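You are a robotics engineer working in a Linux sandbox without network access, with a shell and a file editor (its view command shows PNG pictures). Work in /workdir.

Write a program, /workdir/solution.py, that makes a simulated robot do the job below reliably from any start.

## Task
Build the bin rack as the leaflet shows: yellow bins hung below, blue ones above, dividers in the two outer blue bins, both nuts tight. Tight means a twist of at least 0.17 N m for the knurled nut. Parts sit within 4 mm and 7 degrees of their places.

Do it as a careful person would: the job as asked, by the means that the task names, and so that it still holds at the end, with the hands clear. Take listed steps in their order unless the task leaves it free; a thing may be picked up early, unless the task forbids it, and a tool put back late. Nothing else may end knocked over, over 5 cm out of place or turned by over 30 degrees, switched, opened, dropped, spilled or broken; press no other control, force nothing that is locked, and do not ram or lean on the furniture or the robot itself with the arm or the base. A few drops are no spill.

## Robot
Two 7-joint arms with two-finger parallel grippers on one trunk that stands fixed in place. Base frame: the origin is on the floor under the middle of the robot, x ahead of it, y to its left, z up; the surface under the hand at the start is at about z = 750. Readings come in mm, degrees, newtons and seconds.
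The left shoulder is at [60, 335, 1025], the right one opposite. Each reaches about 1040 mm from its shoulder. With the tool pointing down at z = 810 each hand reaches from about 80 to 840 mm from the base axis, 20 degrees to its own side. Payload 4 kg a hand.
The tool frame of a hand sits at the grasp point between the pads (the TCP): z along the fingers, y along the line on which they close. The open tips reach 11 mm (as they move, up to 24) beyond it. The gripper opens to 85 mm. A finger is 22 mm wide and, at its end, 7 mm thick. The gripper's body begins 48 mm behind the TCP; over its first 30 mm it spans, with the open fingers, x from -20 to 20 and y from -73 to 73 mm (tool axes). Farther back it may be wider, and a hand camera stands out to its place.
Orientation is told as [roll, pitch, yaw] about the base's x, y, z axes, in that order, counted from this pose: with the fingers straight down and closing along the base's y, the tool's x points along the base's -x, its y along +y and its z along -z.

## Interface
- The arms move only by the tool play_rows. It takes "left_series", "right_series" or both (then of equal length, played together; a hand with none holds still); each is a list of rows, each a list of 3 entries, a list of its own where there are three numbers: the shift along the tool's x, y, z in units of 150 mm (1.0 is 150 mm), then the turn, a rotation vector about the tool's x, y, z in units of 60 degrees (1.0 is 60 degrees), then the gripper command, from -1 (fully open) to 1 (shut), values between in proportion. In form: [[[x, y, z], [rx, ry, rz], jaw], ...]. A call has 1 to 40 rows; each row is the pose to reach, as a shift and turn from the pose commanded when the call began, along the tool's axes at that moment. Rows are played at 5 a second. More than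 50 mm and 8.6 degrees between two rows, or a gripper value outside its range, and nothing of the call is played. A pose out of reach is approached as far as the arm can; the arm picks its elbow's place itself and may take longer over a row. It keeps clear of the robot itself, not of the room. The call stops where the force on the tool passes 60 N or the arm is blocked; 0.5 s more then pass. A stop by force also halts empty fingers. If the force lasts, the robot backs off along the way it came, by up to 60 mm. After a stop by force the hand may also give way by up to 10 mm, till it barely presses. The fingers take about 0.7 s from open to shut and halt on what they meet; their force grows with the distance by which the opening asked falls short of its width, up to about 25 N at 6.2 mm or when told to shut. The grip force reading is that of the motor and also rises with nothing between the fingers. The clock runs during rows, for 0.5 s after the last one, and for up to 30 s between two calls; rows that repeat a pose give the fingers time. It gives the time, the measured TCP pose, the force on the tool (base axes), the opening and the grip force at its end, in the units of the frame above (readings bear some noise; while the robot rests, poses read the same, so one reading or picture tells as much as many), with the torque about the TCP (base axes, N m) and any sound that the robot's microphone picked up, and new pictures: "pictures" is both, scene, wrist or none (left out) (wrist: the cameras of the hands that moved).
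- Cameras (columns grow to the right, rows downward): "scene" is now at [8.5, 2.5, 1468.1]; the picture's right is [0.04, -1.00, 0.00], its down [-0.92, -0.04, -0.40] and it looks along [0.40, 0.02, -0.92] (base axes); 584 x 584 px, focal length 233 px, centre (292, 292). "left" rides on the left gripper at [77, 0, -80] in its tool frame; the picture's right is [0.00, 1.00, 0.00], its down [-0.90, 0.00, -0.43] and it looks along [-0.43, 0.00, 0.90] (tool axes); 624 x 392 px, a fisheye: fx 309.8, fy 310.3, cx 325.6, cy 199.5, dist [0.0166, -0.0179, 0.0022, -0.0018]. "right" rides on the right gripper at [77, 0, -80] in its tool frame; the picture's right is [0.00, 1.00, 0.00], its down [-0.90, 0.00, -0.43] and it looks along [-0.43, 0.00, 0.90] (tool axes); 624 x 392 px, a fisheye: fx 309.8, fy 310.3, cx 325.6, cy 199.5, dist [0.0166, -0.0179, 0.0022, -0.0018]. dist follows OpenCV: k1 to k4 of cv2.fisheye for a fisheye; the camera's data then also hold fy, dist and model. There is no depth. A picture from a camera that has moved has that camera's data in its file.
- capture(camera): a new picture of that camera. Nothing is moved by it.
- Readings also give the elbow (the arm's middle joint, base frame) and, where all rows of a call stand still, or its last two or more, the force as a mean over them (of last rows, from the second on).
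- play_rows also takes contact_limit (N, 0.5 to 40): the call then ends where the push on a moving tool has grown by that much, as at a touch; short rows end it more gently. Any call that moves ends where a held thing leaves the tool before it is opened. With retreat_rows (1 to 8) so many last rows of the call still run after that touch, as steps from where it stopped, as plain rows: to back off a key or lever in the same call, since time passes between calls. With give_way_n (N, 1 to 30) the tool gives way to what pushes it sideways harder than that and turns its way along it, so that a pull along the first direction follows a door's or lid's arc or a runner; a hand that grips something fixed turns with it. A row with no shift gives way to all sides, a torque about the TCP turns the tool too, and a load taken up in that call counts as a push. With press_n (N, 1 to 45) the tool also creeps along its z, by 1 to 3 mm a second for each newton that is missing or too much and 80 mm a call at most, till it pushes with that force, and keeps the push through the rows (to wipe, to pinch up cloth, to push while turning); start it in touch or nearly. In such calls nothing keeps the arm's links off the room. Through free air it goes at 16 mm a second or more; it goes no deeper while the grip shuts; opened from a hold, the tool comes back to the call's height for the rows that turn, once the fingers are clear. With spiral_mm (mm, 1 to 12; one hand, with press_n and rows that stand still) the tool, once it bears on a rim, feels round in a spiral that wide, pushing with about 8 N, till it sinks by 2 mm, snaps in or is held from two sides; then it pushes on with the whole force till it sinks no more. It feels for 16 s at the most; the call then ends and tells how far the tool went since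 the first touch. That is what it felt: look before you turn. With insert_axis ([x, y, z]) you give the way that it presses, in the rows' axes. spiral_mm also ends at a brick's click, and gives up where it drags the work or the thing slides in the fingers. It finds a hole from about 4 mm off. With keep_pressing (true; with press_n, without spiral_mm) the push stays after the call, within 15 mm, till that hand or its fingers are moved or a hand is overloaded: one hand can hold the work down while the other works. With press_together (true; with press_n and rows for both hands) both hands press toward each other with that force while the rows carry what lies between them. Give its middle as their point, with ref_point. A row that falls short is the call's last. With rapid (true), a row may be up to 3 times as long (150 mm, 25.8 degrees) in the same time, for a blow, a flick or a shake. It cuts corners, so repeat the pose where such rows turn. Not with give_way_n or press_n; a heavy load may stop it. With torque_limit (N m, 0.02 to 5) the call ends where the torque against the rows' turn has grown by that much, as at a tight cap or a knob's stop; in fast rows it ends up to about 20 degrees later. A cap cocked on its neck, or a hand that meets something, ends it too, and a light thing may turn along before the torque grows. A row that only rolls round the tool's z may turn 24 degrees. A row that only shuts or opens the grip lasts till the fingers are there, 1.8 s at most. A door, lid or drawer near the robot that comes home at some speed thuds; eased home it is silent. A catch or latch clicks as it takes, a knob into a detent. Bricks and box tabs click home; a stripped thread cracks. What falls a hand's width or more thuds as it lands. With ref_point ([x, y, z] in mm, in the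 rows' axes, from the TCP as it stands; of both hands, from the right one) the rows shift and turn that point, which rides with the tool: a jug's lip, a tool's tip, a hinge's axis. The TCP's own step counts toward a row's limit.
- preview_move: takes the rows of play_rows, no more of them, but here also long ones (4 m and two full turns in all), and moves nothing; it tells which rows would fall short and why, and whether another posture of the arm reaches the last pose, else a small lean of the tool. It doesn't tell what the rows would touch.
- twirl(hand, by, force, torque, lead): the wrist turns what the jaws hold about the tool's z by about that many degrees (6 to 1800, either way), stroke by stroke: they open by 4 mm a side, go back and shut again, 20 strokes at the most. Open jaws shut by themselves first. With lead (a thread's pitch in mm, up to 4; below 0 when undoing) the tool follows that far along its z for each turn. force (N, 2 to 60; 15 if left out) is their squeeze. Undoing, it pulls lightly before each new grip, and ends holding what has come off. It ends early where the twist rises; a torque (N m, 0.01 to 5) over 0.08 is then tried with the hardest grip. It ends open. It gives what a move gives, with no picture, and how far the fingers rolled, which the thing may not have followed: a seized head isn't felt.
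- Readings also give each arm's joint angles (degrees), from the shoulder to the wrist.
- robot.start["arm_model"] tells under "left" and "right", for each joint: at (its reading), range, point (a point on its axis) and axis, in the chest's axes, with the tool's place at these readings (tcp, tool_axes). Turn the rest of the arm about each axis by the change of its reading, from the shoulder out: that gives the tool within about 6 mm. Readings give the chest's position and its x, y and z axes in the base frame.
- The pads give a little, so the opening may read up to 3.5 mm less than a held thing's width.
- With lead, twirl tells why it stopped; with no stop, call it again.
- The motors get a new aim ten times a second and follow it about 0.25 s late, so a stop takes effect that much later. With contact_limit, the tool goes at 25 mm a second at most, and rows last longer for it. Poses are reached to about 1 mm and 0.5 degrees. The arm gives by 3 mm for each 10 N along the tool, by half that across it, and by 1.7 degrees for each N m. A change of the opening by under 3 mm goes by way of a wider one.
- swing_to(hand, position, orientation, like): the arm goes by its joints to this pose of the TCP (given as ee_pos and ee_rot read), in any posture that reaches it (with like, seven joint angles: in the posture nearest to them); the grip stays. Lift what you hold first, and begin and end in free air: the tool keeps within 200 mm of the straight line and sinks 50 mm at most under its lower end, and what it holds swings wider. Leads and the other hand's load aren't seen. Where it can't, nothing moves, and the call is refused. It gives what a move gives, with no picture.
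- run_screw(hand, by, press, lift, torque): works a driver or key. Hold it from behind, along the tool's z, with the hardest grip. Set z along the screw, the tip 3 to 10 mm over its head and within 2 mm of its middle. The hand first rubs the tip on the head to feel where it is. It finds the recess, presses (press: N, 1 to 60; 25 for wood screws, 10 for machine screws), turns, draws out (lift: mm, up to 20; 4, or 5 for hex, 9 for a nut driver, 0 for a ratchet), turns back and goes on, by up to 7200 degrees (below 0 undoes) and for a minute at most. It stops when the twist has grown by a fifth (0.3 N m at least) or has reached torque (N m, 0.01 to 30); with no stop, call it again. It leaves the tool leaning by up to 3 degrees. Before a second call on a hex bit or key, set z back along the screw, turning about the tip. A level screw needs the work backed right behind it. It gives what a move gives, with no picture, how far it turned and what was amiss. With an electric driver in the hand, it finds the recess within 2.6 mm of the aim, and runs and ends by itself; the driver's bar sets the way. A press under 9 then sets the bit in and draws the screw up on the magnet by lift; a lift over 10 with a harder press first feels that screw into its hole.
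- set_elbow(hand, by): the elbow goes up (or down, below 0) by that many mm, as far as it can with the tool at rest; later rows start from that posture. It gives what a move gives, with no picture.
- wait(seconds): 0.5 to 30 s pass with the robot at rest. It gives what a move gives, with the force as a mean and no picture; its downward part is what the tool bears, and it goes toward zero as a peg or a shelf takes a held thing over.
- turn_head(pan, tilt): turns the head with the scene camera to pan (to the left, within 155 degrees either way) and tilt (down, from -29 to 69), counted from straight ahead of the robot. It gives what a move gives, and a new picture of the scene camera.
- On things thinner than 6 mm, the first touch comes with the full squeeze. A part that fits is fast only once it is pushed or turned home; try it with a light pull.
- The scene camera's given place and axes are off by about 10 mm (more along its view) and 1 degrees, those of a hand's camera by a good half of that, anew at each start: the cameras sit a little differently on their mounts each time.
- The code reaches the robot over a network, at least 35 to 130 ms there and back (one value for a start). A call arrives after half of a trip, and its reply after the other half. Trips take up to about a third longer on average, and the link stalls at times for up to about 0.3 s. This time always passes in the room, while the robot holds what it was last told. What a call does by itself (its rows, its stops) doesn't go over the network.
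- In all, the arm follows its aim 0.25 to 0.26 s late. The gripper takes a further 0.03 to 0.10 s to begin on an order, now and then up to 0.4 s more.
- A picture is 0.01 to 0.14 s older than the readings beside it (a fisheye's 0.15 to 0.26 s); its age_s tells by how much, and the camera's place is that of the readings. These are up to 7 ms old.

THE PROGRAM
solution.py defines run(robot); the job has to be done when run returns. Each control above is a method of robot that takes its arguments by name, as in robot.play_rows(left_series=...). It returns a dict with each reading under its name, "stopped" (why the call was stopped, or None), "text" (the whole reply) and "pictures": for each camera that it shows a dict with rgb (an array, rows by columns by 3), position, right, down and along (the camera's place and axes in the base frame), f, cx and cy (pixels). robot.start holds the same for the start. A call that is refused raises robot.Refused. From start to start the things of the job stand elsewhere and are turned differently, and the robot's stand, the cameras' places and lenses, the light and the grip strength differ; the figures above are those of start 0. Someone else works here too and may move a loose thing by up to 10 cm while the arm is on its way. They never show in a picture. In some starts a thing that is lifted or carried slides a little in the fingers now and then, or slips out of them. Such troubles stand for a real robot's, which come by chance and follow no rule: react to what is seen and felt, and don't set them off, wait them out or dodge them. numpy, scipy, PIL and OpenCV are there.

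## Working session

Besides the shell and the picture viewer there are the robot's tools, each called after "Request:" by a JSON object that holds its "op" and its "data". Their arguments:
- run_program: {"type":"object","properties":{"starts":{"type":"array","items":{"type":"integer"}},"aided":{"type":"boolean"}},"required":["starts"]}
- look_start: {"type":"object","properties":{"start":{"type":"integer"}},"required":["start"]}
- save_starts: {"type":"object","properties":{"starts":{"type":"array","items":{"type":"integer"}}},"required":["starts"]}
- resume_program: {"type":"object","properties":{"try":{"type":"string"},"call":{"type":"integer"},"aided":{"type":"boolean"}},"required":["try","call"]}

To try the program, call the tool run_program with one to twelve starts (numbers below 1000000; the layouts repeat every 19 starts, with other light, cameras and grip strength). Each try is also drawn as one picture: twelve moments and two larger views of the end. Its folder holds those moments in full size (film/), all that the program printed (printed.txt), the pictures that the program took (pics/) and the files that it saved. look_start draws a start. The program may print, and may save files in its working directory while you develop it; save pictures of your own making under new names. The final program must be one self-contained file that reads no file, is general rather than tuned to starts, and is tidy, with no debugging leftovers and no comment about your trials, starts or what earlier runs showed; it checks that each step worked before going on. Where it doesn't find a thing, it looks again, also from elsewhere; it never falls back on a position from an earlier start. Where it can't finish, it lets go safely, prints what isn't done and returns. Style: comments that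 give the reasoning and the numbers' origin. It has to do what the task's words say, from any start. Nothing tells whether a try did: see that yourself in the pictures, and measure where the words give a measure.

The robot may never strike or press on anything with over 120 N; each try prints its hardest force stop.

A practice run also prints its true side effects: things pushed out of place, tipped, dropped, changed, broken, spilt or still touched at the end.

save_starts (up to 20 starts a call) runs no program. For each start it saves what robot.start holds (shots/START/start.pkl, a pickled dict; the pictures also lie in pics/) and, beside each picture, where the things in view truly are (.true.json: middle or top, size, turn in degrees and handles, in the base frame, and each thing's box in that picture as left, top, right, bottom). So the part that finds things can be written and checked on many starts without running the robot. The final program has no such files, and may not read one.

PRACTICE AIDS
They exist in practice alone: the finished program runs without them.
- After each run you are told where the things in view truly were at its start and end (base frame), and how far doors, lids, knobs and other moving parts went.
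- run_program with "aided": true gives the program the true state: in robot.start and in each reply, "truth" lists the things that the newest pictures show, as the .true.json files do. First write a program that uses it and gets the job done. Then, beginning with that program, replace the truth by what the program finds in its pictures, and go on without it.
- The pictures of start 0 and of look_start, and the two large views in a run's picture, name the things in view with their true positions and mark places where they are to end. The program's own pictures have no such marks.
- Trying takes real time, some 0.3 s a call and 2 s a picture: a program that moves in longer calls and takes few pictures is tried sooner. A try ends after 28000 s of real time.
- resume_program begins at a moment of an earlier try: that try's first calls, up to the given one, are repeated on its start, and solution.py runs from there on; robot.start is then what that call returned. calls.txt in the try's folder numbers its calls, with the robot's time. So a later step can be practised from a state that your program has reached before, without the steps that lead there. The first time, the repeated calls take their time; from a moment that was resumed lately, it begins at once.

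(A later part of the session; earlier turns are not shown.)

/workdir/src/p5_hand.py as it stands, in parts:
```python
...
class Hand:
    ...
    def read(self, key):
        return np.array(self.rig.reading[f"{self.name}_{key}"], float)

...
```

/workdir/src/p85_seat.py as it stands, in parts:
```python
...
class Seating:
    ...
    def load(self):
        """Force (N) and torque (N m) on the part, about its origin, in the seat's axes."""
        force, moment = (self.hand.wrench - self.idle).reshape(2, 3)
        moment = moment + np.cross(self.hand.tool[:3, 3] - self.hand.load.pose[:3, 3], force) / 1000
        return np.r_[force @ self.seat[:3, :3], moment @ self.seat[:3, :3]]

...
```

```bash
cd /workdir; cat src/p5_hand.py src/p85_seat.py
```

```text
# ----------------------------------------------------------------------------
# Hands: playing rows and taking pictures
# ----------------------------------------------------------------------------
# The arm lands on steps of 1 mm and 0.5 degrees; this is the variance of such rounding.
ROUNDING = np.diag([1.0] * 3 + [0.25] * 3) / 12


class Setback(Exception):
    """A step did not go as planned; the job looks again and tries anew."""

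    def __init__(self, reason, part=None):
        super().__init__(reason)
        self.part = part  # the part whose place is no longer known


def paced(poses, speed):
    """Rows along a string of close poses that set off and arrive gently, at most speed mm and speed / 5 degrees."""
    run = np.cumsum([0] + [max(distance, 5 * angle, 1e-6) for distance, angle in map(gap, poses, poses[1:])])
    s = np.linspace(0, 1, 1 + int(np.ceil(1.5 * run[-1] / speed)))[1:]  # the top speed is 1.5 times the mean
    places = np.interp(run[-1] * s * s * (3 - 2 * s), run, np.arange(len(poses)))
    before = np.minimum(places.astype(int), len(poses) - 2)
    return [blend(poses[i], poses[i + 1], [place - i])[0] for i, place in zip(before, places)]


def line(start, goal, step):
    """Evenly spaced poses up to goal, at most step mm and step / 2 degrees apart."""
    distance, angle = gap(start, goal)
    count = int(np.ceil(max(distance, 2 * angle, 1e-3) / step))
    return blend(start, goal, np.arange(1, count + 1) / count)


class Hand:
    def __init__(self, rig, name):
        self.rig, self.name = rig, name
        self.mount = MOUNT
        self.offsets = []  # between the tool as the pictures tell it and as the readings do
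        self.order = self.opening  # the opening last asked for
        self.load = self.grip = self.grasp = None  # the part held, its pose in the tool's frame, and how
        self.tries = 0  # how often the load was brought to its place anew
        self.lose_aim()

    def read(self, key):
        return np.array(self.rig.reading[f"{self.name}_{key}"], float)

    @property
    def opening(self):
        return float(self.read("gripper_width"))

    @property
    def wrench(self):
        """Force and torque on the tool; the force as a mean, where the last call ended at rest."""
        mean = f"{self.name}_mean force" in self.rig.reading
        return np.r_[self.read("mean force" if mean else "force"), self.read("moment")]

    def told_pose(self):
        roll, pitch, yaw = self.read("ee_rot")
        return pose(self.read("ee_pos"), tool_axes(yaw, pitch, roll))

    @property
    def tool(self):
        """The tool's pose, in the same frame as everything that its camera measures."""
        told, offset = self.told_pose(), np.mean(self.offsets[-20:] or [np.zeros(6)], axis=0)
        return pose(told[:3, 3] + offset[:3], turn(*offset[3:]) @ told[:3, :3])

    @property
    def body(self):
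        return Part("hand", self.tool, shape=gripper_shape(round(max(self.opening, self.order))))

    def apart(self, tools, other_tool=None):
        """How near this arm comes to the other one at each pose."""
        other = self.rig.other(self)
        other_tool = other.tool if other_tool is None else other_tool
        return arms_apart(self.name, tools, other.name, other_tool, other.read("elbow"))

    @property
    def astray(self):
        """The robot picks the elbow's place; over many rows it wanders, even across the shoulder's top."""
        angles, elbow = self.read("joint angles"), arm_points(self.name, self.tool[None])[1][0]
        return min(angles[1], angles[5]) < 0 or np.linalg.norm(self.read("elbow") - elbow) > 130

    def raise_elbow(self):
        low = arm_points(self.name, self.tool[None])[1][0, 2] - self.read("elbow")[2]
        if low > 20:
            self.rig.call("set_elbow", hand=self.name, by=float(low))

    def can_follow(self, path):
        """The robot's own word on whether the arm gets through these poses."""
        chosen = np.array(path)[np.linspace(0, len(path) - 1, min(len(path), 40)).round().astype(int)]
        reply = self.rig.call("preview_move", **{f"{self.name}_series": self.rows(chosen)})
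        return f"{self.name} hand would fall short" not in reply

    def view(self):
        """The picture that came with the last reading."""
        view = View(self.rig.reading["pictures"][self.name], self.opening, self.mount)
        view.hand, view.bodies = self, [self.rig.other(self).body]
        told = self.told_pose()
        self.offsets.append(np.r_[view.tool[:3, 3] - told[:3, 3], turn_vector(view.tool[:3, :3] @ told[:3, :3].T)])
        return view

    # Rows count from the commanded pose, which no reading gives.  So it is carried along
    # as the aim, with its covariance, and each reading in free air corrects it a little.
    def lose_aim(self):
        self.aim, self.doubt = self.tool, 12 * ROUNDING

    def follow(self, path, touched):
        """Moves the aim to the path's end, or after a touch to where on it the tool stands."""
        aim, unsure = path[-1], np.zeros(6)
        if touched:
            legs = zip([self.aim, *path], path)
            places = [(T, b[:3, 3] - a[:3, 3]) for a, b in legs for T in blend(a, b, np.linspace(0, 1, 9))]
            tool = self.tool
            aim, step = min(places, key=lambda place: np.hypot(*gap(place[0], tool)))
            unsure[:3] = 2 * unit(step)
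        lever = np.eye(6)
        lever[:3, 3:] = np.radians(np.cross(np.eye(3), aim[:3, 3] - self.aim[:3, 3])).T
        self.aim, self.doubt = aim, lever @ self.doubt @ lever.T + 0.1 * ROUNDING + np.outer(unsure, unsure)
        if np.linalg.norm(self.read("force")) < 2.5 and np.linalg.norm(self.read("moment")) < 0.15:
            tool = self.tool
            miss = np.r_[tool[:3, 3] - aim[:3, 3], turn_vector(tool[:3, :3] @ aim[:3, :3].T)]
            if np.abs(miss).max() > 4:
                self.lose_aim()
                return
            gain = self.doubt @ np.linalg.inv(self.doubt + 1.5 * ROUNDING)
            self.aim, self.doubt = nudged(aim, gain @ miss, aim[:3, 3]), self.doubt - gain @ self.doubt

    def rows(self, poses):
        jaw, rows, last = float(np.clip(1 - self.order / 42.5, -1, 1)), [], np.zeros(3)
        for step in inverse(self.aim) @ poses:
            short = turn_vector(step)  # beyond half a turn, the vector has to go on growing
            last = min(short, short - 360 * unit(short), key=lambda vector: np.linalg.norm(vector - last))
            rows.append([(step[:3, 3] / 150).tolist(), (last / 60).tolist(), jaw])
        return rows

    def way(self, goal, speed=40.0):
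        """Rows straight to goal."""
        return paced(sweep(self.name, self.aim, goal), speed)

    def play(self, path, **options):
        return self.rig.play({self: path}, **options)

    def set_opening(self, opening, **options):
        self.order = opening
        return self.play([self.aim], **options)

    @property
    def holds(self):
        """The pads give, so a held part reads up to 3.5 mm thin; empty fingers shut to nothing."""
        return self.opening > max(self.grasp.width - 5, 1.2)

    def look(self):
        """A new picture; two rows of rest, since a picture is a quarter second older than its pose."""
        self.play([self.aim], rest=1, picture=True)
        return self.view()


class Rig:
    """The robot with its newest reading."""

    def __init__(self, robot):
        self.robot, self.reading = robot, robot.start
        self.left, self.right = Hand(self, "left"), Hand(self, "right")
        self.hands = (self.left, self.right)

    def other(self, hand):
        return self.left if hand is self.right else self.right

    def call(self, control, **arguments):
        try:
            reply = getattr(self.robot, control)(**arguments)
        except self.robot.Refused as refusal:
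            raise Setback(f"{control} was refused: {refusal}") from None
        if "time_s" in reply:
            self.reading = {key: value for key, value in self.reading.items() if "mean" not in key} | dict(reply)
        return reply

    def play(self, paths, rest=0, picture=False, **options):
        """Leads each hand through its poses; gives the reason if a call ended early."""
        count = max(len(path) for path in paths.values()) + rest
        paths = {hand: np.array(path)[np.minimum(np.arange(count), len(path) - 1)] for hand, path in paths.items()}
        done, stop = 0, None
        while done < count and not stop:
            # A call takes 40 rows, and a rotation vector is unambiguous below half a turn.
            end = min(done + 40, count)
            for hand, path in paths.items():
                end = min([end] + [i for i in range(done + 1, end) if gap(hand.aim, path[i])[1] > 165])
            series = {f"{hand.name}_series": hand.rows(path[done:end]) for hand, path in paths.items()}
            if picture and end == count:
                options["pictures"] = "wrist"
            reply = self.call("play_rows", **series, **options)
            stop = reply["stopped"] or ("out of reach" if "out of reach" in reply["text"] else None)
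            touched = bool(stop) and "as was asked" in reply["text"]
            for hand, path in paths.items():
                if (stop and not touched) or "press_n" in options or "give_way_n" in options:
                    hand.lose_aim()
                else:
                    hand.follow(path[done:end], touched)
                if hand.load:
                    hand.load.pose = hand.tool @ hand.grip
                    if "left the tool" in (stop or "") or not hand.holds:
                        part, hand.load = hand.load, None
                        raise Setback(f"the {part} slipped out of the fingers", part)
            done = end
        return stop


# ----------------------------------------------------------------------------
# Feeling a held part down into its seat
# ----------------------------------------------------------------------------
LONG = ("rail", "sign")


def search_path(round_):
    """Sideways offsets about a mm apart: a spiral, or for a slot first to and fro across it."""
    turns = np.linspace(0, 3.5, 300)
    path = 1.3 * turns[:, None] * np.c_[np.cos(2 * np.pi * turns), np.sin(2 * np.pi * turns)]
    if not round_:
        across = np.interp(np.linspace(0, 4, 200), range(5), [0, 2, -3, 4, 0])
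        path = np.vstack([np.c_[0 * across, across], path[70:] * [0.8, 1]])
    run = np.r_[0, np.cumsum(np.linalg.norm(np.diff(path, axis=0), axis=1))]
    return path[np.searchsorted(run, np.arange(1.0, run[-1], 1.0))]


class Seating:
    """The clearances are finer than the arm's steps, so the part goes down in short legs.

    After each the steady load is read (a call's own contact stop also trips on harmless clicks).
    Heights count from the seat; the shift is x, y and yaw in the seat's frame.
    """

    def __init__(self, hand, seat, observe, note):
        self.hand, self.seat, self.observe, self.note = hand, seat, observe, note
        self.kind = hand.load.kind
        self.shift, self.idle = np.zeros(3), np.zeros(6)

    @property
    def height(self):
        return (self.hand.aim @ self.hand.grip)[2, 3] - self.seat[2, 3]

    def move(self, height, step, **options):
        x, y, yaw = self.shift
        goal = self.seat @ pose([x, y, height], turn(z=yaw)) @ inverse(self.hand.grip)
        stop = self.hand.play(line(self.hand.aim, goal, step), rest=3, **options)
        if stop and "as was asked" not in stop:
            raise Setback(stop)
        self.note("leg", height, self.shift, stop, np.round(self.load()[:3], 1), self.load()[3:], np.round(self.bearing(), 1))

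    def weigh(self):
        """Notes the load in free air, which all later readings are counted from."""
        readings = []
        for _ in range(3):  # one reading of the torque scatters by 0.025 N m
            self.hand.rig.call("wait", seconds=0.5)
            readings.append(self.hand.wrench)
        self.idle = np.mean(readings, axis=0)

    def load(self):
        """Force (N) and torque (N m) on the part, about its origin, in the seat's axes."""
        force, moment = (self.hand.wrench - self.idle).reshape(2, 3)
        moment = moment + np.cross(self.hand.tool[:3, 3] - self.hand.load.pose[:3, 3], force) / 1000
        return np.r_[force @ self.seat[:3, :3], moment @ self.seat[:3, :3]]

    def bearing(self):
        """How hard each end is held up, as a share of the least push that counts.

        A long part turns between the pads at 0.17 N m, so one end never bears much over 1 N.
        """
        load = self.load()
        if self.kind in LONG:
            return (load[2] / 2 + np.array([1, -1]) * load[4] * 500 / POST_X) / 0.7
        return np.full(2, load[2] / 2.2)

    def give_way(self):
        """Follows a sideways push; hand and grip together yield about 0.3 mm a newton."""
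        load = self.load()
        step = np.r_[0.3 * load[:2] * (np.abs(load[:2]) > 1.2), 0.0]
        if self.kind in LONG and abs(load[5]) > 0.06:
            step[2] = 2.5 * load[5]
        self.shift += np.clip(step, [-1, -1, -0.4], [1, 1, 0.4])
        return step.any()

    def search(self, end):
        """Slides the end that is held up about, still pressing, till it sinks."""
        centre, height = self.shift.copy(), self.height
        for x, y in search_path(self.kind in ROUND):
            if self.kind in LONG:  # turn about the other end, which may be on its post already
                self.shift = centre + [x, y / 2, (2 * end - 1) * np.degrees(y / 2 / POST_X)]
            else:
                self.shift = centre + [x, y, 0]
            self.move(height, 0.6)
            if self.bearing()[end] < 0.7:
                return
            if np.linalg.norm(self.load()[:2]) > 7:  # held from the side: in, but wedged
                self.give_way()
                return
        raise Setback(f"the {self.hand.load} does not go in")

    def feel(self, bottom):
        """Down to a height, past whatever the part catches on."""
        for _ in range(60):
            if self.bearing().max() > 1:
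                if self.give_way():
                    self.move(self.height, 0.6)
                if self.bearing().max() > 1:
                    self.search(int(np.argmax(self.bearing())))
                    self.observe()
            if self.height < bottom + 0.5:
                return
            self.give_way()
            self.move(max(self.height - 1.5, bottom), 0.8)
        raise Setback(f"the {self.hand.load} keeps catching")

    def slide(self, bottom):
        """Down along the posts or slots, where only friction and wedging can hold it up."""
        for _ in range(30):
            if self.height < bottom + 0.5:
                return
            if self.load()[2] > 5 or (self.kind in LONG and abs(self.load()[4]) > 0.1):
                self.give_way()
                self.move(self.height + 2, 1)
                self.observe()
            self.give_way()
            self.move(max(self.height - 15, bottom), 4, contact_limit=10)
        raise Setback(f"the {self.hand.load} is wedged")

    def land(self):
        """The last few mm, till the seat bears the part; farther, should a slide in the fingers have been misread."""
        hand = self.hand
        as_taken, as_seen = (apply(hand.aim @ T, hand.load.shape.middle)[2] for T in (inverse(hand.grasp.pose), hand.grip))
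        while self.load()[2] < 2.5:
            if self.height < -7 - max(0.0, as_taken - as_seen):
                raise Setback(f"nothing bears the {hand.load}")
            self.give_way()
            self.move(self.height - 1.2, 0.8)
```

```bash
cd /workdir; cat src/p96_nut.py dev/d_base.py dev/m8.py dev/m9.py dev/lib.py
```

```text
# ----------------------------------------------------------------------------
# Tightening the nuts
# ----------------------------------------------------------------------------
PITCH = 1.25  # the studs are M8
TIGHT = 0.26  # N m: the task's 0.17 and three times the scatter of a torque reading
NUT_OPENING = 38  # twirl opens the fingers about this far between strokes
SMALL_TWIRL = 30  # degrees, one flat of the knurl; a leaning hand that rolls no more keeps its pads on the nut


def nut_hold(spot, yaw, lean_):
    """The tool's pose on a nut at spot, leaning about the line on which the fingers close."""
    depth = 9 - lean_ / 6  # past the knurled rim, less far where a lean brings a corner near the sign
    return pose(spot + 15 * UP, tool_axes(yaw, -lean_)) @ pose((depth - tip_depth(24)) * Z, turn(z=180))


class Tightener(Worker):
    """Runs a nut down its stud.  The last twist is always twirl's, whose grip is harder than that of rows.

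    Upright, the wrist can roll all round.  A far stud is reached only with a lean, and there
    the whole hand has to swing about the stud instead, or the pads would tip the rack.
    """

    def least_lean(self, hand, nut, yaw, swing):
        """The lean at which a hand can swing so far to either side of yaw, or None."""
        gripper = gripper_shape(NUT_OPENING)
        for lean_ in range(0, 31, 2):
            tools = np.array([nut_hold(nut.pose[:3, 3], yaw + a, lean_) for a in np.linspace(-swing, swing, 13)])
            if (min(reach_margin(hand.name, shifted(tools, h * UP)).min() for h in (-THREAD, 35)) > 9
                    and min(self.world.room(gripper, shifted(T, NUT_HEIGHT * UP), [nut]) for T in tools) > 3):
                return lean_
        return None

    def nut_stance(self, nut):
        """The hand that is most upright at a nut, its yaw, its lean for twirl, and its swing with the lean for that."""
        stances = []
        for hand in self.rig.hands:
            way = nut.pose[:3, 3] - shoulder(hand.name)
            yaw = np.degrees(np.arctan2(way[1], way[0]))
            for swing in (55, 40, 25):
                leans = [self.least_lean(hand, nut, yaw, angle) for angle in (SMALL_TWIRL / 2, swing)]
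                if None not in leans:
                    stances.append((leans[0] + np.linalg.norm(way) / 1000, hand, yaw, leans[0], swing, leans[1]))
                    break
        if not stances:
            raise Setback("no hand can turn the nut")
        return min(stances, key=lambda stance: stance[0])[1:]

    def measure_nut(self, place, view):
        """The fingers may drag the light rack a little, and the nut's place goes down the stud with it."""
        nut = place.part
        nut.pose = place.pose
        self.check_rack([view], (2, 2, 0, 0, 0, 0.4))
        before = nut.pose
        score = fit(nut, [view], self.world.parts, (2, 2, 0.7, 0, 0, 0))
        self.note("NUT", nut, before, [view], score)
        if score < LEAST_SCORE["nut"]:
            raise Setback("the nut does not show on its stud", nut)
        place.offset[2, 3] += nut.pose[2, 3] - place.pose[2, 3]

    def onto_nut(self, hand, hold):
        if hand.play(hand.way(shifted(hold, 3 * UP)) + [hold], rest=1):
            raise Setback("the fingers met something at the nut")

    def swing_nut(self, hand, nut, yaw, lean_, swing):
        """One stroke by rows, following the thread; gives the degrees turned and whether the nut has seated."""
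        path = [nut_hold(nut.pose[:3, 3] - PITCH * angle / 360 * UP, yaw + swing - angle, lean_)
                for angle in np.linspace(0, 2 * swing, 13)]
        self.onto_nut(hand, path[0])
        hand.set_opening(0, rest=1)
        stop = hand.play(paced(path, 40), rest=1, torque_limit=0.12)  # a free nut takes a third of that
        self.note("swing", stop, hand)
        return gap(path[0], hand.tool)[1], bool(stop)

    def twirl_nut(self, hand, nut, yaw, lean_):
        """Gives the degrees turned and whether the full twist was met.

        Leaning pads touch the nut only at a corner, so they need the hardest grip and tip a little as they roll.
        """
        self.onto_nut(hand, nut_hold(nut.pose[:3, 3], yaw + SMALL_TWIRL / 2, lean_))
        by, force = (SMALL_TWIRL, 60) if lean_ else (900, 15)
        reply = self.rig.call("twirl", hand=hand.name, by=by, force=force, torque=TIGHT + 0.004 * lean_, lead=PITCH)
        hand.lose_aim()
        return reply["fingers rolled"], bool(reply["stopped"]) and "torque asked for" in reply["text"]

    def tighten(self, place):
        nut = place.part
        nut.pose = place.pose
        hand, yaw, lean_, swing, swing_lean = self.nut_stance(nut)
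        self.note("STANCE", hand.name, yaw, lean_, swing, swing_lean)

        def over(height):
            return nut_hold(nut.pose[:3, 3] + height * UP, yaw, lean_)

        self.park(self.rig.other(hand))
        hand.order = NUT_OPENING
        self.travel(hand, over(35), picture=True)
        self.measure_nut(place, hand.view())
        resists, firm = False, 0  # firm: how often a freshly set hand has met the full twist
        for stroke in range(60 if lean_ else 12):  # the thread is some six turns long
            # Swinging pads may slip on a seated nut unfelt, so near the seat twirl takes every third stroke.
            if lean_ and not resists and (place.offset[2, 3] > STACK_TOP + 1.5 or stroke % 3):
                turned, resists = self.swing_nut(hand, nut, yaw, swing_lean, swing)
            else:
                turned, resists = self.twirl_nut(hand, nut, yaw, lean_)
                firm = (firm if turned < 45 else 0) + resists
            hand.set_opening(NUT_OPENING)
            self.follow(hand, hand.way(over(3)), picture=True)
            place.offset[2, 3] -= PITCH * turned / 360
            self.measure_nut(place, hand.view())
            if firm == 2:
                break
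        self.follow(hand, hand.way(over(38), 15))
        left = place.offset[2, 3] - STACK_TOP
        self.note("NUT END", firm, left)
        if firm < 2 or left > 0.6 * THREAD:
            raise Setback(f"the nut is not tight, {left:.0f} mm over its seat", nut)
        place.tight = True
        place.book(nut)


# ---------------- development only ----------------
import re, pickle, base64, time, zlib, copyreg, os
np.set_printoptions(precision=2, suppress=True, linewidth=200)
LOG = open('dev.txt', 'w')
def vec(A, B):
    D = inverse(A) @ B
    return np.r_[D[:3, 3], turn_vector(D)]
def overlay(v, parts, blockers, z=2):
    im = cv2.resize((255 * (v.rgb[..., ::-1] / 255.) ** 0.7).astype('u1'), None, fx=z, fy=z, interpolation=cv2.INTER_CUBIC)
    for p in parts:
        s = Sight.of_part(v, p, blockers)
        if len(s.points) < 2: continue
        s.equations(p.pose, 0.8)
        for u, w in zip(v.project(apply(p.pose, s.points)), s.support):
            cv2.circle(im, tuple(np.round(((u + .5) * z - .5) * 16).astype(int)), 13, (0, 255, 0) if w > 0.25 else (0, 0, 255), -1, cv2.LINE_AA, 4)
    return im
CALLS = [0]; SHOT = [0]
_call = Rig.call
def call(self, control, **a):
    CALLS[0] += 1
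    r = _call(self, control, **a)
    if control not in ('play_rows', 'wait', 'preview_move') or 'short' in r['text'] or (r['stopped'] and 'as was asked' not in r['stopped']) or any(k in a for k in ('press_n', 'torque_limit')):
        print(f'  #{CALLS[0]} {control}', {k: v for k, v in a.items() if 'series' not in k}, '|', ' / '.join(l for l in r['text'].split('\n') if not l.startswith(('left_', 'right_', 'time_s', 'chest', 'head')) and 'joints allow' not in l)[:400], file=LOG, flush=True)
    return r
Rig.call = call
_view = Hand.view
VIEWS = open('views.txt', 'w')
def view(self):
    v = _view(self); o = self.rig.other(self)
    print((CALLS[0], self.name, v.opening, apply(v.tool, MOUNT[:3, 3]).round(2).tolist(), o.tool.round(4).tolist(), round(max(o.opening, o.order))), file=VIEWS, flush=True)
    return v
Hand.view = view
def tag(m): return f"{m.hand.name[0].upper()}{m.grasp.width:.0f}/{np.degrees(np.arccos(-m.grasp.pose[2,2])):.0f}"
def describe(job, e):
    t = f"{e.part} {e.part.middle.astype(int)} {tag(e.take)}" + (f">{tag(e.put)}" if e.meetings else '')
    if e.place not in job.open_places(): t += f"->STATION{e.place.pose[:3,3].astype(int)}"
    return t + f"={e.cost:.1f}"
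PROBING = []
def probe(job, hand, nut, yaw, lean_, way):
    """The twist about the stud against the hand's turn, in small steps."""
    spot = nut.pose[:3, 3]
    for way in ([1] if way > 0 else [1, -1]):
        hand.set_opening(NUT_OPENING); job.onto_nut(hand, nut_hold(spot, yaw, lean_))
        def twist():
            w = []
            for _ in range(4): job.rig.call('wait', seconds=0.5); w.append(hand.wrench)
            f, m = np.mean(w, 0).reshape(2, 3)
            return (m + np.cross(hand.tool[:3, 3] - spot, f) / 1000)[2]
        zero = twist(); hand.set_opening(0, rest=1); out = []
        for a in (0, 1, 2, 3, 4, 6, 8, 12, 16, 22, 30):
            hand.play(line(hand.aim, nut_hold(spot, yaw - way * a, lean_), 3), rest=1); out.append('%d:%.2f' % (a, twist() - zero))
        print('PROBE', way, lean_, ' '.join(out), file=LOG, flush=True)
        hand.set_opening(NUT_OPENING); job.follow(hand, hand.way(nut_hold(spot + 3 * UP, yaw, lean_)))
def note(self, what, *w):
    if what == 'STEP': return snap(self)
    if what == 'BROUGHT': return snap(self, hand=w[0], place=w[1], watcher=w[2])
    if what == 'PROBE': return probe(self, *w) if PROBING else None
    if what == 'PLAN': w = [describe(self, w[0])]
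    out = [f'#{CALLS[0]} t{self.rig.reading["time_s"]:.0f}', what]
    if what == 'leg' and max(w[-1]) < 1 and max(abs(w[3])) < 2.5 and not w[2]: out[0] = '~' + out[0]
    if what in ('down', 'lifted', 'open') and not (what != 'open' and w[0]) or not self.steps: out[0] = '~' + out[0]
    if w and isinstance(w[0], Part) and len(w) == 4:
        p, before, views, score = w
        out += [str(p), np.round(p.pose[:3, 3], 1), 'd', vec(before, p.pose), '%.2f' % score, 'seen %.0f' % getattr(p, 'seen', -1)]
        if self.steps:
            SHOT[0] += 1; out.append(f'o{SHOT[0]:03d}')
            ps = [p] if p.kind != 'foot' else [q for q in self.world.parts if q.placed]
            pickle.dump(dict(views=[(v.hand.name, v.tool, v.camera, v.opening, int(v.rgb.sum())) for v in views], bodies=[(h.tool, round(h.opening)) for h in self.rig.hands], grasp=[h.grasp and h.grasp.pose for h in self.rig.hands], part=(p.kind, p.pose, p.colour), before=before,
                             parts=[(q.kind, q.pose, q.colour, q.placed) for q in self.world.parts if q is not p]), open(f'o{SHOT[0]:03d}.pkl', 'wb'))
            cv2.imwrite(f'o{SHOT[0]:03d}.jpg', overlay(views[-1], ps, self.world.parts), [1, 85])
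    else:
        for x in w:
            if isinstance(x, Hand): out += ['e', np.round(vec(x.aim, x.tool), 1), 'F', np.round(x.read('force') @ x.tool[:3, :3], 1), 'M', x.read('moment') @ x.tool[:3, :3], 'w', x.opening]
            elif isinstance(x, str) and 'stopped in row' in x: out.append('STOP' + x[14:18] + ('touch' if 'as was asked' in x else x[30:80]))
            elif isinstance(x, float): out.append('%.2f' % x)
            else: out.append(x)
    print(re.sub(r'\[ ', '[', re.sub(' +', ' ', ' '.join(map(str, out)))), file=LOG, flush=True)
Mover.note = note
class P(pickle.Pickler):
    def reducer_override(self, o):
        if isinstance(o, Shape):
            for k, v in SHAPES.items():
                if v is o: return _shape, (k,)
        return NotImplemented
    def persistent_id(self, o):
        if isinstance(o, type) and o.__name__ in ('Job', 'Rig', 'Hand', 'World', 'Part', 'Place', 'Grasp', 'Errand', 'Move', 'Setback', 'Grid'): return o.__name__
        if o is _shape: return '_shape'
def _shape(k): return SHAPES[k]
class U(pickle.Unpickler):
    def persistent_load(self, n): return globals()[n]
def snap(job, **extra):
    import io
    rig = job.rig; keep = rig.robot, rig.reading; rig.robot = rig.reading = None
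    b = io.BytesIO(); P(b).dump((job, extra, CALLS[0])); rig.robot, rig.reading = keep
    open(f'state{CALLS[0]:04d}.bin', 'wb').write(zlib.compress(b.getvalue()))
    print(f'SNAP {CALLS[0]}', file=LOG, flush=True)
def thaw(robot, blob=None):
    import io
    job, extra, CALLS[0] = U(io.BytesIO(zlib.decompress(blob or base64.b64decode(STATE)))).load()
    job.rig.robot, job.rig.reading = robot, robot.start
    return job, extra
def run(robot):
    if STATE: job, x = thaw(robot)
    else: job, x = Job(robot), {}
    if 'hand' in x:
        try:
            part, place = x['hand'].load, x['place']
            job.seat(x['hand'], place, x['watcher']) if place.carrier else job.stand(x['hand'], place)
            if place in job.open_places(): place.book(part); job.progress()
            job.setback = None
        except Setback as s: job.setback = s; job.note('SETBACK', s)
    job.build()
    undone = job.finish()
    print("Not done: " + "; ".join(undone) + "." if undone else "The rack is built and both nuts are tight.")
DROP = {'rail': 0.3, 'bin': 0.16, 'sleeve': 0.45, 'divider': 0.7, 'sign': 0.4, 'nut': 0.55}
def induce(job):
    """Opens the fingers somewhere on the way, once for some of the parts."""
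    rng = np.random.default_rng(int(abs(job.rig.reading['left_ee_pos'][0] * 10 + job.rig.reading['pictures']['left']['rgb'].sum())))
    done = job.__dict__.setdefault('dropped', [])
    follow = Mover.follow
    def dropping(self, hand, path, picture=False):
        part = hand.load
        if part and path is not None and len(path) > 6 and part not in done and not self.setback and not getattr(self, 'skip', 0):
            done.append(part)
            if rng.random() < DROP[part.kind]:
                self.skip = 1
                k = int(rng.integers(1, len(path)))
                if k > 4: hand.play(path[:k - 4])
                leg = np.array(path[max(0, k - 4):k + 3]); rows = hand.rows(leg)
                for r in rows[min(k, 4) - 1:]: r[2] = float(1 - min(85, hand.grasp.width + 14) / 42.5)
                self.rig.call('play_rows', **{hand.name + '_series': rows + rows[-1:] * 2})
                hand.order = 0; hand.lose_aim(); hand.load = None; part.pose = hand.tool @ hand.grip; hand.set_opening(0)
                self.note('INDUCED', str(part), part.middle.astype(int), f'{k}/{len(path)}')
                raise Setback(f"the {part} slipped out of the fingers", part)
        if part and part not in done: self.skip = 0 if self.setbacks == 0 else 1
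        follow(self, hand, path, picture)
    Mover.follow = dropping
    progress = Job.progress
    def p(self): self.skip = 0; progress(self)
    Job.progress = p
TRUTH = {}
_call2 = Rig.call
def call2(self, control, **a):
    r = _call2(self, control, **a)
    if 'truth' in r:
        try: pickle.dump(r['truth'], open(f'truth{CALLS[0]:04d}.pkl', 'wb'))
        except Exception as e: print(e, file=LOG)
    return r
Rig.call = call2
def run(robot):
    if STATE and robot.start['time_s'] > 1: job, x = thaw(robot)
    else:
        job, x = Job(robot), {}
        if 'truth' in robot.start: induce(job)
    if 'hand' in x:
        try:
            part, place = x['hand'].load, x['place']
            job.seat(x['hand'], place, x['watcher']) if place.carrier else job.stand(x['hand'], place)
            if place in job.open_places(): place.book(part); job.progress()
            job.setback = None
        except Setback as s: job.setback = s; job.note('SETBACK', s)
    job.build()
    undone = job.finish()
    print("Not done: " + "; ".join(undone) + "." if undone else "The rack is built and both nuts are tight.")
import pickle,sys,time,glob,json
for f in sorted(glob.glob('/workdir/src/p[0-9]*.py')): exec(compile(open(f).read(),f,'exec'))
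np.set_printoptions(precision=2,suppress=True,linewidth=170)
NM={'small bin':'bin','bin rail':'rail','header sign':'sign','rack foot':'foot','spacer sleeve':'sleeve','bin divider':'divider'}
def truth(s):
    out=[]
    for o in json.load(open(f'/workdir/shots/{s%19}/pics/000_scene.true.json'))['things']:
        k=NM[o['name']]; T=pose([*o['centre'][:2],o['centre'][2]-o['size'][2]/2],turn(z=o['yaw']))
        if k=='foot': T=T@pose([0,40,0])
        p=Part(k,T); p.tilt=o['tilt']; out.append(p)
    return out
def survey(s):
    S=pickle.load(open(f'/workdir/surv/{s}.pkl','rb'))
    V={h:[View(r['pictures'][h],r[h+'_gripper_width']) for r in S] for h in('left','right')}
    for h in V:
        for v in V[h]: v.hand=h
    return V
def tile(ims,n,path='/workdir/tmp/a.png'):
    ims=[i if i.ndim==3 else np.dstack([i]*3) for i in ims]
    H=max(i.shape[0] for i in ims);W=max(i.shape[1] for i in ims)
    ims=[np.pad(i,((0,H-i.shape[0]),(0,W-i.shape[1]),(0,0))) for i in ims]
    while len(ims)%n: ims.append(ims[0]*0)
    cv2.imwrite(path,np.vstack([np.hstack(ims[i:i+n]) for i in range(0,len(ims),n)]))
def overlay(v,parts,z=2,pads=True,gamma=0.7,crop=None,blockers=None):
    im=cv2.resize((255*(v.rgb[...,::-1]/255.)**gamma).astype('u1'),None,fx=z,fy=z,interpolation=cv2.INTER_CUBIC)
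    for T,s in [(p.pose,Sight.of_part(v,p,blockers or parts)) for p in parts]+([(v.tool,Sight.of_pads(v))] if pads else []):
        if len(s.points)<2: continue
        s.equations(T,0.8)
        for u,w in zip(v.project(apply(T,s.points)),s.support): cv2.circle(im,tuple(np.round(((u+.5)*z-.5)*16).astype(int)),13,(0,255,0) if w>0.25 else (0,0,255),-1,cv2.LINE_AA,4)
    if crop is not None: im=im[max(0,int(crop[1]*z)):int(crop[3]*z),max(0,int(crop[0]*z)):int(crop[2]*z)]
    return im
def md(m): d=inverse(MOUNT)@m; return np.r_[d[:3,3],turn_vector(d)]
import io,zlib,os
def _shape(k): return SHAPES[k]
class _U(pickle.Unpickler):
    def persistent_load(self, n): return globals()[n]
def state(run, call):
    d=sorted(glob.glob(f'/workdir/runs/{run}*'))[-1] if '/' not in run else run
    return _U(io.BytesIO(zlib.decompress(open(f'{d}/state{call:04d}.bin','rb').read()))).load()[:2]
def pic(path, opening, mount):
    j=json.load(open(path+'.json')); j['rgb']=cv2.imread(path+'.png')[...,::-1]
    return View(j,opening,mount)
_PICS={}
def load_obs(d,n):
    if '/' not in d: d=sorted(glob.glob(f'/workdir/runs/{d}*'))[-1]
    o=pickle.load(open(f'{d}/{n}.pkl','rb'))
    if d not in _PICS:
        fs=sorted(glob.glob(f'{d}/pics/*t.json'),key=lambda f:int(f.split('/')[-1].split('_')[0])); _PICS[d]=[(f[:-5],json.load(open(f))) for f in fs]
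    views=[]
    for name,tool,camera,opening,*key in o['views']:
        eye=apply(tool,MOUNT[:3,3])
        c=[f for f,j in _PICS[d] if f.endswith(name) and np.linalg.norm(eye-j['position'])<0.06]
        vs=[pic(f,opening,inverse(tool)@camera) for f in c]
        if key: vs=[v for v in vs if int(v.rgb.sum())==key[0]]
        v=vs[0]; v.hand=name; views.append(v)
    o['views']=views; k,T,c=o['part']; o['part']=Part(k,T,c)
    ps=[]
    for k,T,c,pl in o['parts']: p=Part(k,T,c); p.placed=pl; ps.append(p)
    o['parts']=ps
    if 'bodies' in o: o['bodies']=[Part('hand',T,shape=gripper_shape(w)) for T,w in o['bodies']]
    return o
def fake_reading(job):
    """Readings made up from the hands' aims, for offline planning."""
    r={}
    for h in job.rig.hands:
        R=h.aim[:3,:3]@DOWN
        r[f'{h.name}_ee_pos']=h.aim[:3,3]; r[f'{h.name}_ee_rot']=Rotation.from_matrix(R).as_euler('xyz',degrees=True)
        r[f'{h.name}_gripper_width']=h.grasp.width if h.load else h.order
        r[f'{h.name}_elbow']=arm_points(h.name,h.aim[None])[1][0]
        r[f'{h.name}_joint angles']=joint_angles(h.name,h.aim[None])[0][0]
        h.offsets=[]
    job.rig.reading=r
import re
def pics_between(run, a, b):
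    """Views taken in calls a..b of a run (between the fits noted at those calls), with the mounts from its snapshots."""
    d=sorted(glob.glob(f'/workdir/runs/{run}*'))[-1]
    job,_=state(run,sorted(int(f[-8:-4]) for f in glob.glob(d+'/state*.bin'))[1])
    fs=sorted(glob.glob(d+'/pics/*t.json'),key=lambda f:(int(f.split('/')[-1].split('_')[0]),f))
    J=[json.load(open(f)) for f in fs]; P=np.array([j['position'] for j in J])
    if os.path.exists(d+'/views.txt'):
        out=[]; i=0
        for l in open(d+'/views.txt'):
            c,name,opening,eye,other,ow=eval(l)
            while np.linalg.norm(P[i]-eye)>0.1 or not fs[i].endswith(name+'.json'): i+=1
            if a<=c<=b:
                h=job.rig.left if name=='left' else job.rig.right
                v=pic(fs[i][:-5],opening,h.mount); v.hand=h; v.call=c; v.bodies=[Part('hand',np.array(other),shape=gripper_shape(ow))]; out.append(v)
        return out
    obs=[(int(m[1]),m[2]) for m in re.finditer(r'#(\d+) t.* (o\d+)\n',open(d+'/dev.txt').read())]
    def newest(o):
        idx=[]
        for name,tool,camera,opening,key in pickle.load(open(f'{d}/{o}.pkl','rb'))['views']:
            idx+=[i for i in np.flatnonzero(np.linalg.norm(P-apply(tool,MOUNT[:3,3]),axis=1)<0.06) if int(cv2.imread(fs[i][:-5]+'.png').sum())==key]
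        return max(idx)
    lo=max(newest(o) for c,o in [x for x in obs if x[0]<=a][-4:]); hi=max(newest(o) for c,o in [x for x in obs if x[0]<=b][-8:])
    out=[]
    for f in fs[lo+1:hi+1]:
        h=job.rig.left if f.endswith('left.json') else job.rig.right
        v=pic(f[:-5],85,h.mount); v.hand=h; out.append(v)
    return out
def truths(run,a,b,name):
    d=sorted(glob.glob(f'/workdir/runs/{run}*'))[-1]; out={}
    for f in sorted(glob.glob(d+'/truth*.pkl')):
        if a<=int(f[-8:-4])<=b:
            for o in pickle.load(open(f,'rb')):
                if name in o['name']: out[tuple(np.round(np.array(o['centre'])/6))]=o
    return list(out.values())
def crop_at(v,p,half=60,z=3):
    u=v.project(np.array([p],float))[0]; im=(255*(v.rgb[...,::-1]/255.)**0.8).astype('u1')
    im=np.pad(im,((400,400),(400,400),(0,0))); x,y=np.clip(np.round(u+400).astype(int),half,[1424-half,1192-half])
    return cv2.resize(im[y-half:y+half,x-half:x+half],None,fx=z,fy=z,interpolation=cv2.INTER_CUBIC)
```

```bash
cd /workdir; export OMP_NUM_THREADS=1; cat dev/mkset.py; python - <<'E'
exec(open('/workdir/dev/lib.py').read())
cases=pickle.load(open('tmp/drops.pkl','rb'))
for i,c in enumerate(cases):
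    t=c['truth']
    print(i,c['run'],c['a'],c['b'],c['kind'],c['colour'],np.array(c['at']).astype(int), (np.round(t['centre']).astype(int), 'tilt',t['tilt'], 'd',int(np.linalg.norm((np.array(t['centre'])-c['at'])[:2]))) if t else None, {k:v for k,v in c.items() if k not in('run','a','b','kind','colour','at','truth')})
E
ls runs | tail -30
```

```text
exec(open('/workdir/dev/lib.py').read())
NAME={'bin':'small bin','rail':'bin rail','sign':'header sign','sleeve':'spacer sleeve','divider':'bin divider','nut':'nut'}
cases=pickle.load(open('tmp/drops.pkl','rb')) if os.path.exists('tmp/drops.pkl') else []
for d in sorted(glob.glob(f'runs/{sys.argv[1]}*')):
    run=d.split('/')[1]; txt=open(d+'/dev.txt').read()
    for m in re.finditer(r'#(\d+) t\d+ SETBACK the (.*) slipped',txt):
        a=int(m[1]); nxt=re.search(r'\n#(\d+) t\d+ (refit|found|check)',txt[m.end():])
        if not nxt or any(c['run']==run and c['a']==a for c in cases): continue
        b=int(nxt[1]); job,_=state(run,a); part=job.setback.part
        known=[p for p in job.world.parts if p is not part]
        T=[o for o in truths(run,a+1,b,NAME[part.kind]) if not any(p.kind==part.kind and np.linalg.norm(p.middle-o['centre'])<12 for p in known)]
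        T.sort(key=lambda o:np.linalg.norm(np.subtract(o['centre'],part.middle)[:2]))
        cases.append(dict(run=run,a=a,b=b,kind=part.kind,colour=part.colour,at=part.middle,truth=T[0] if T else None))
        print(len(cases)-1,run[4:],a,b,str(part),part.middle.astype(int),[(o['centre'],o['tilt']) for o in T[:2]])
pickle.dump(cases,open('tmp/drops.pkl','wb'))
0 037_start20 166 178 bin yellow [607  41 880] (array([593,  13, 770]), 'tilt', 0, 'd', 32) {}
1 037_start20 380 394 bin blue [458 -71 915] (array([ 398, -224,  770]), 'tilt', 0, 'd', 164) {}
2 037_start20 571 585 divider grey [591 -96 941] (array([723, -91, 751]), 'tilt', 90, 'd', 131) {}
3 037_start21 210 222 sleeve black [ 523 -157  883] (array([ 470, -149,  768]), 'tilt', 0, 'd', 54) {}
4 037_start21 281 295 sleeve black [ 602 -427  844] (array([ 601, -438,  768]), 'tilt', 0, 'd', 10) {}
5 037_start21 358 370 rail grey [617 -19 956] (array([529, -30, 759]), 'tilt', 90, 'd', 88) {}
6 037_start21 473 486 bin blue [660  86 932] (array([665,  88, 820]), 'tilt', 25, 'd', 4) {}
7 037_start21 545 558 bin blue [656 103 959] (array([665,  85, 818]), 'tilt', 26, 'd', 20) {}
8 037_start22 105 120 bin yellow [535 -44 837] (array([559, -60, 803]), 'tilt', 57, 'd', 28) {}
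9 037_start24 23 35 rail grey [ 497 -132  890] (array([ 497, -170,  779]), 'tilt', 0, 'd', 37) {}
10 037_start24 231 245 sleeve black [358 -65 887] (array([ 374, -119,  760]), 'tilt', 90, 'd', 55) {}
11 037_start24 484 496 bin blue [592  79 906] (array([595,  83, 820]), 'tilt', 26, 'd', 4) {}
12 037_start24 1552 1565 divider grey [471 141 933] (array([505, 195, 751]), 'tilt', 90, 'd', 63) {}
13 037_start26 78 90 bin yellow [569 117 849] (array([586, 146, 770]), 'tilt', 0, 'd', 32) {}
14 037_start26 214 228 sleeve black [411 -78 960] (array([ 491, -193,  760]), 'tilt', 90, 'd', 139) {}
15 037_start34 297 311 sleeve black [491  33 893] (array([448,  23, 760]), 'tilt', 90, 'd', 45) {}
16 037_start34 565 578 divider grey [642 108 908] (array([634, 143, 767]), 'tilt', 107, 'd', 35) {}
17 037_start35 198 210 sleeve black [563  64 953] (array([543,  39, 790]), 'tilt', 3, 'd', 32) {}
18 037_start36 81 94 bin yellow [566 175 853] (array([572, 159, 778]), 'tilt', 0, 'd', 17) {}
19 037_start36 440 450 bin blue [572 206 854] (array([563, 297, 778]), 'tilt', 0, 'd', 90) {}
20 037_start36 460 472 bin blue [667 151 889] (array([572,  96, 770]), 'tilt', 0, 'd', 110) {}
21 037_start36 509 522 divider grey [635 184 836] (array([636, 184, 782]), 'tilt', 3, 'd', 0) {}
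22 037_start36 572 585 divider grey [664  32 974] (array([563, 103, 751]), 'tilt', 90, 'd', 123) {}
23 037_start36 785 798 nut red [ 702 -166  908] None {}
24 037_start42 23 35 rail grey [673 -96 965] (array([ 657, -187,  773]), 'tilt', 58, 'd', 91) {}
25 037_start42 147 159 bin yellow [662  78 899] (array([664, 141, 778]), 'tilt', 0, 'd', 63) {}
26 037_start42 271 285 sleeve black [527 -16 851] (array([494, -36, 768]), 'tilt', 0, 'd', 38) {}
27 037_start42 521 533 rail grey [ 605 -105  922] (array([ 624, -172,  759]), 'tilt', 90, 'd', 69) {}
28 037_start42 630 642 bin blue [631 180 931] (array([643, 210, 778]), 'tilt', 0, 'd', 31) {}
29 037_start42 734 747 divider grey [718 265 835] (array([717, 265, 782]), 'tilt', 3, 'd', 1) {}
30 037_start42 753 766 divider grey [717 265 834] (array([723, 266, 771]), 'tilt', 90, 'd', 5) {}
31 037_start42 772 785 divider grey [763 266 836] (array([761, 266, 782]), 'tilt', 7, 'd', 3) {}
32 037_start42 812 824 divider grey [681 230 925] (array([775, 102, 751]), 'tilt', 90, 'd', 158) {}
33 037_start48 76 90 bin yellow [657  66 824] (array([657,  52, 778]), 'tilt', 0, 'd', 14) {}
34 037_start48 127 141 bin yellow [597 328 853] (array([622, 337, 778]), 'tilt', 0, 'd', 25) {}
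35 037_start48 201 213 bin yellow [614 160 919] (array([604, 238, 778]), 'tilt', 0, 'd', 77) {}
36 037_start48 254 267 sleeve black [ 692 -120  952] (array([ 691, -121,  824]), 'tilt', 1, 'd', 1) {}
37 037_start48 292 305 sleeve black [573  75 871] (array([418,  76, 760]), 'tilt', 90, 'd', 155) {}
38 037_start48 363 376 rail grey [ 639 -158  920] (array([ 627, -224,  779]), 'tilt', 0, 'd', 66) {}
39 037_start48 495 507 bin blue [496 317 841] (array([508, 334, 778]), 'tilt', 0, 'd', 19) {}
40 037_start48 551 565 bin blue [608 314 844] (array([636, 380, 778]), 'tilt', 0, 'd', 71) {}
41 037_start48 641 653 divider grey [679  37 945] (array([686, 122, 889]), 'tilt', 78, 'd', 84) {}
027_start8
028_start8
029_start8
030_start8
031_start8
032_start8
033_start19
033_start23
033_start25
033_start28
033_start29
033_start30
033_start32
033_start33
033_start37
034_start32
035_start30
036_start30
037_start20
037_start21
037_start22
037_start24
037_start26
037_start31
037_start34
037_start35
037_start36
037_start42
037_start48
037_start56
```

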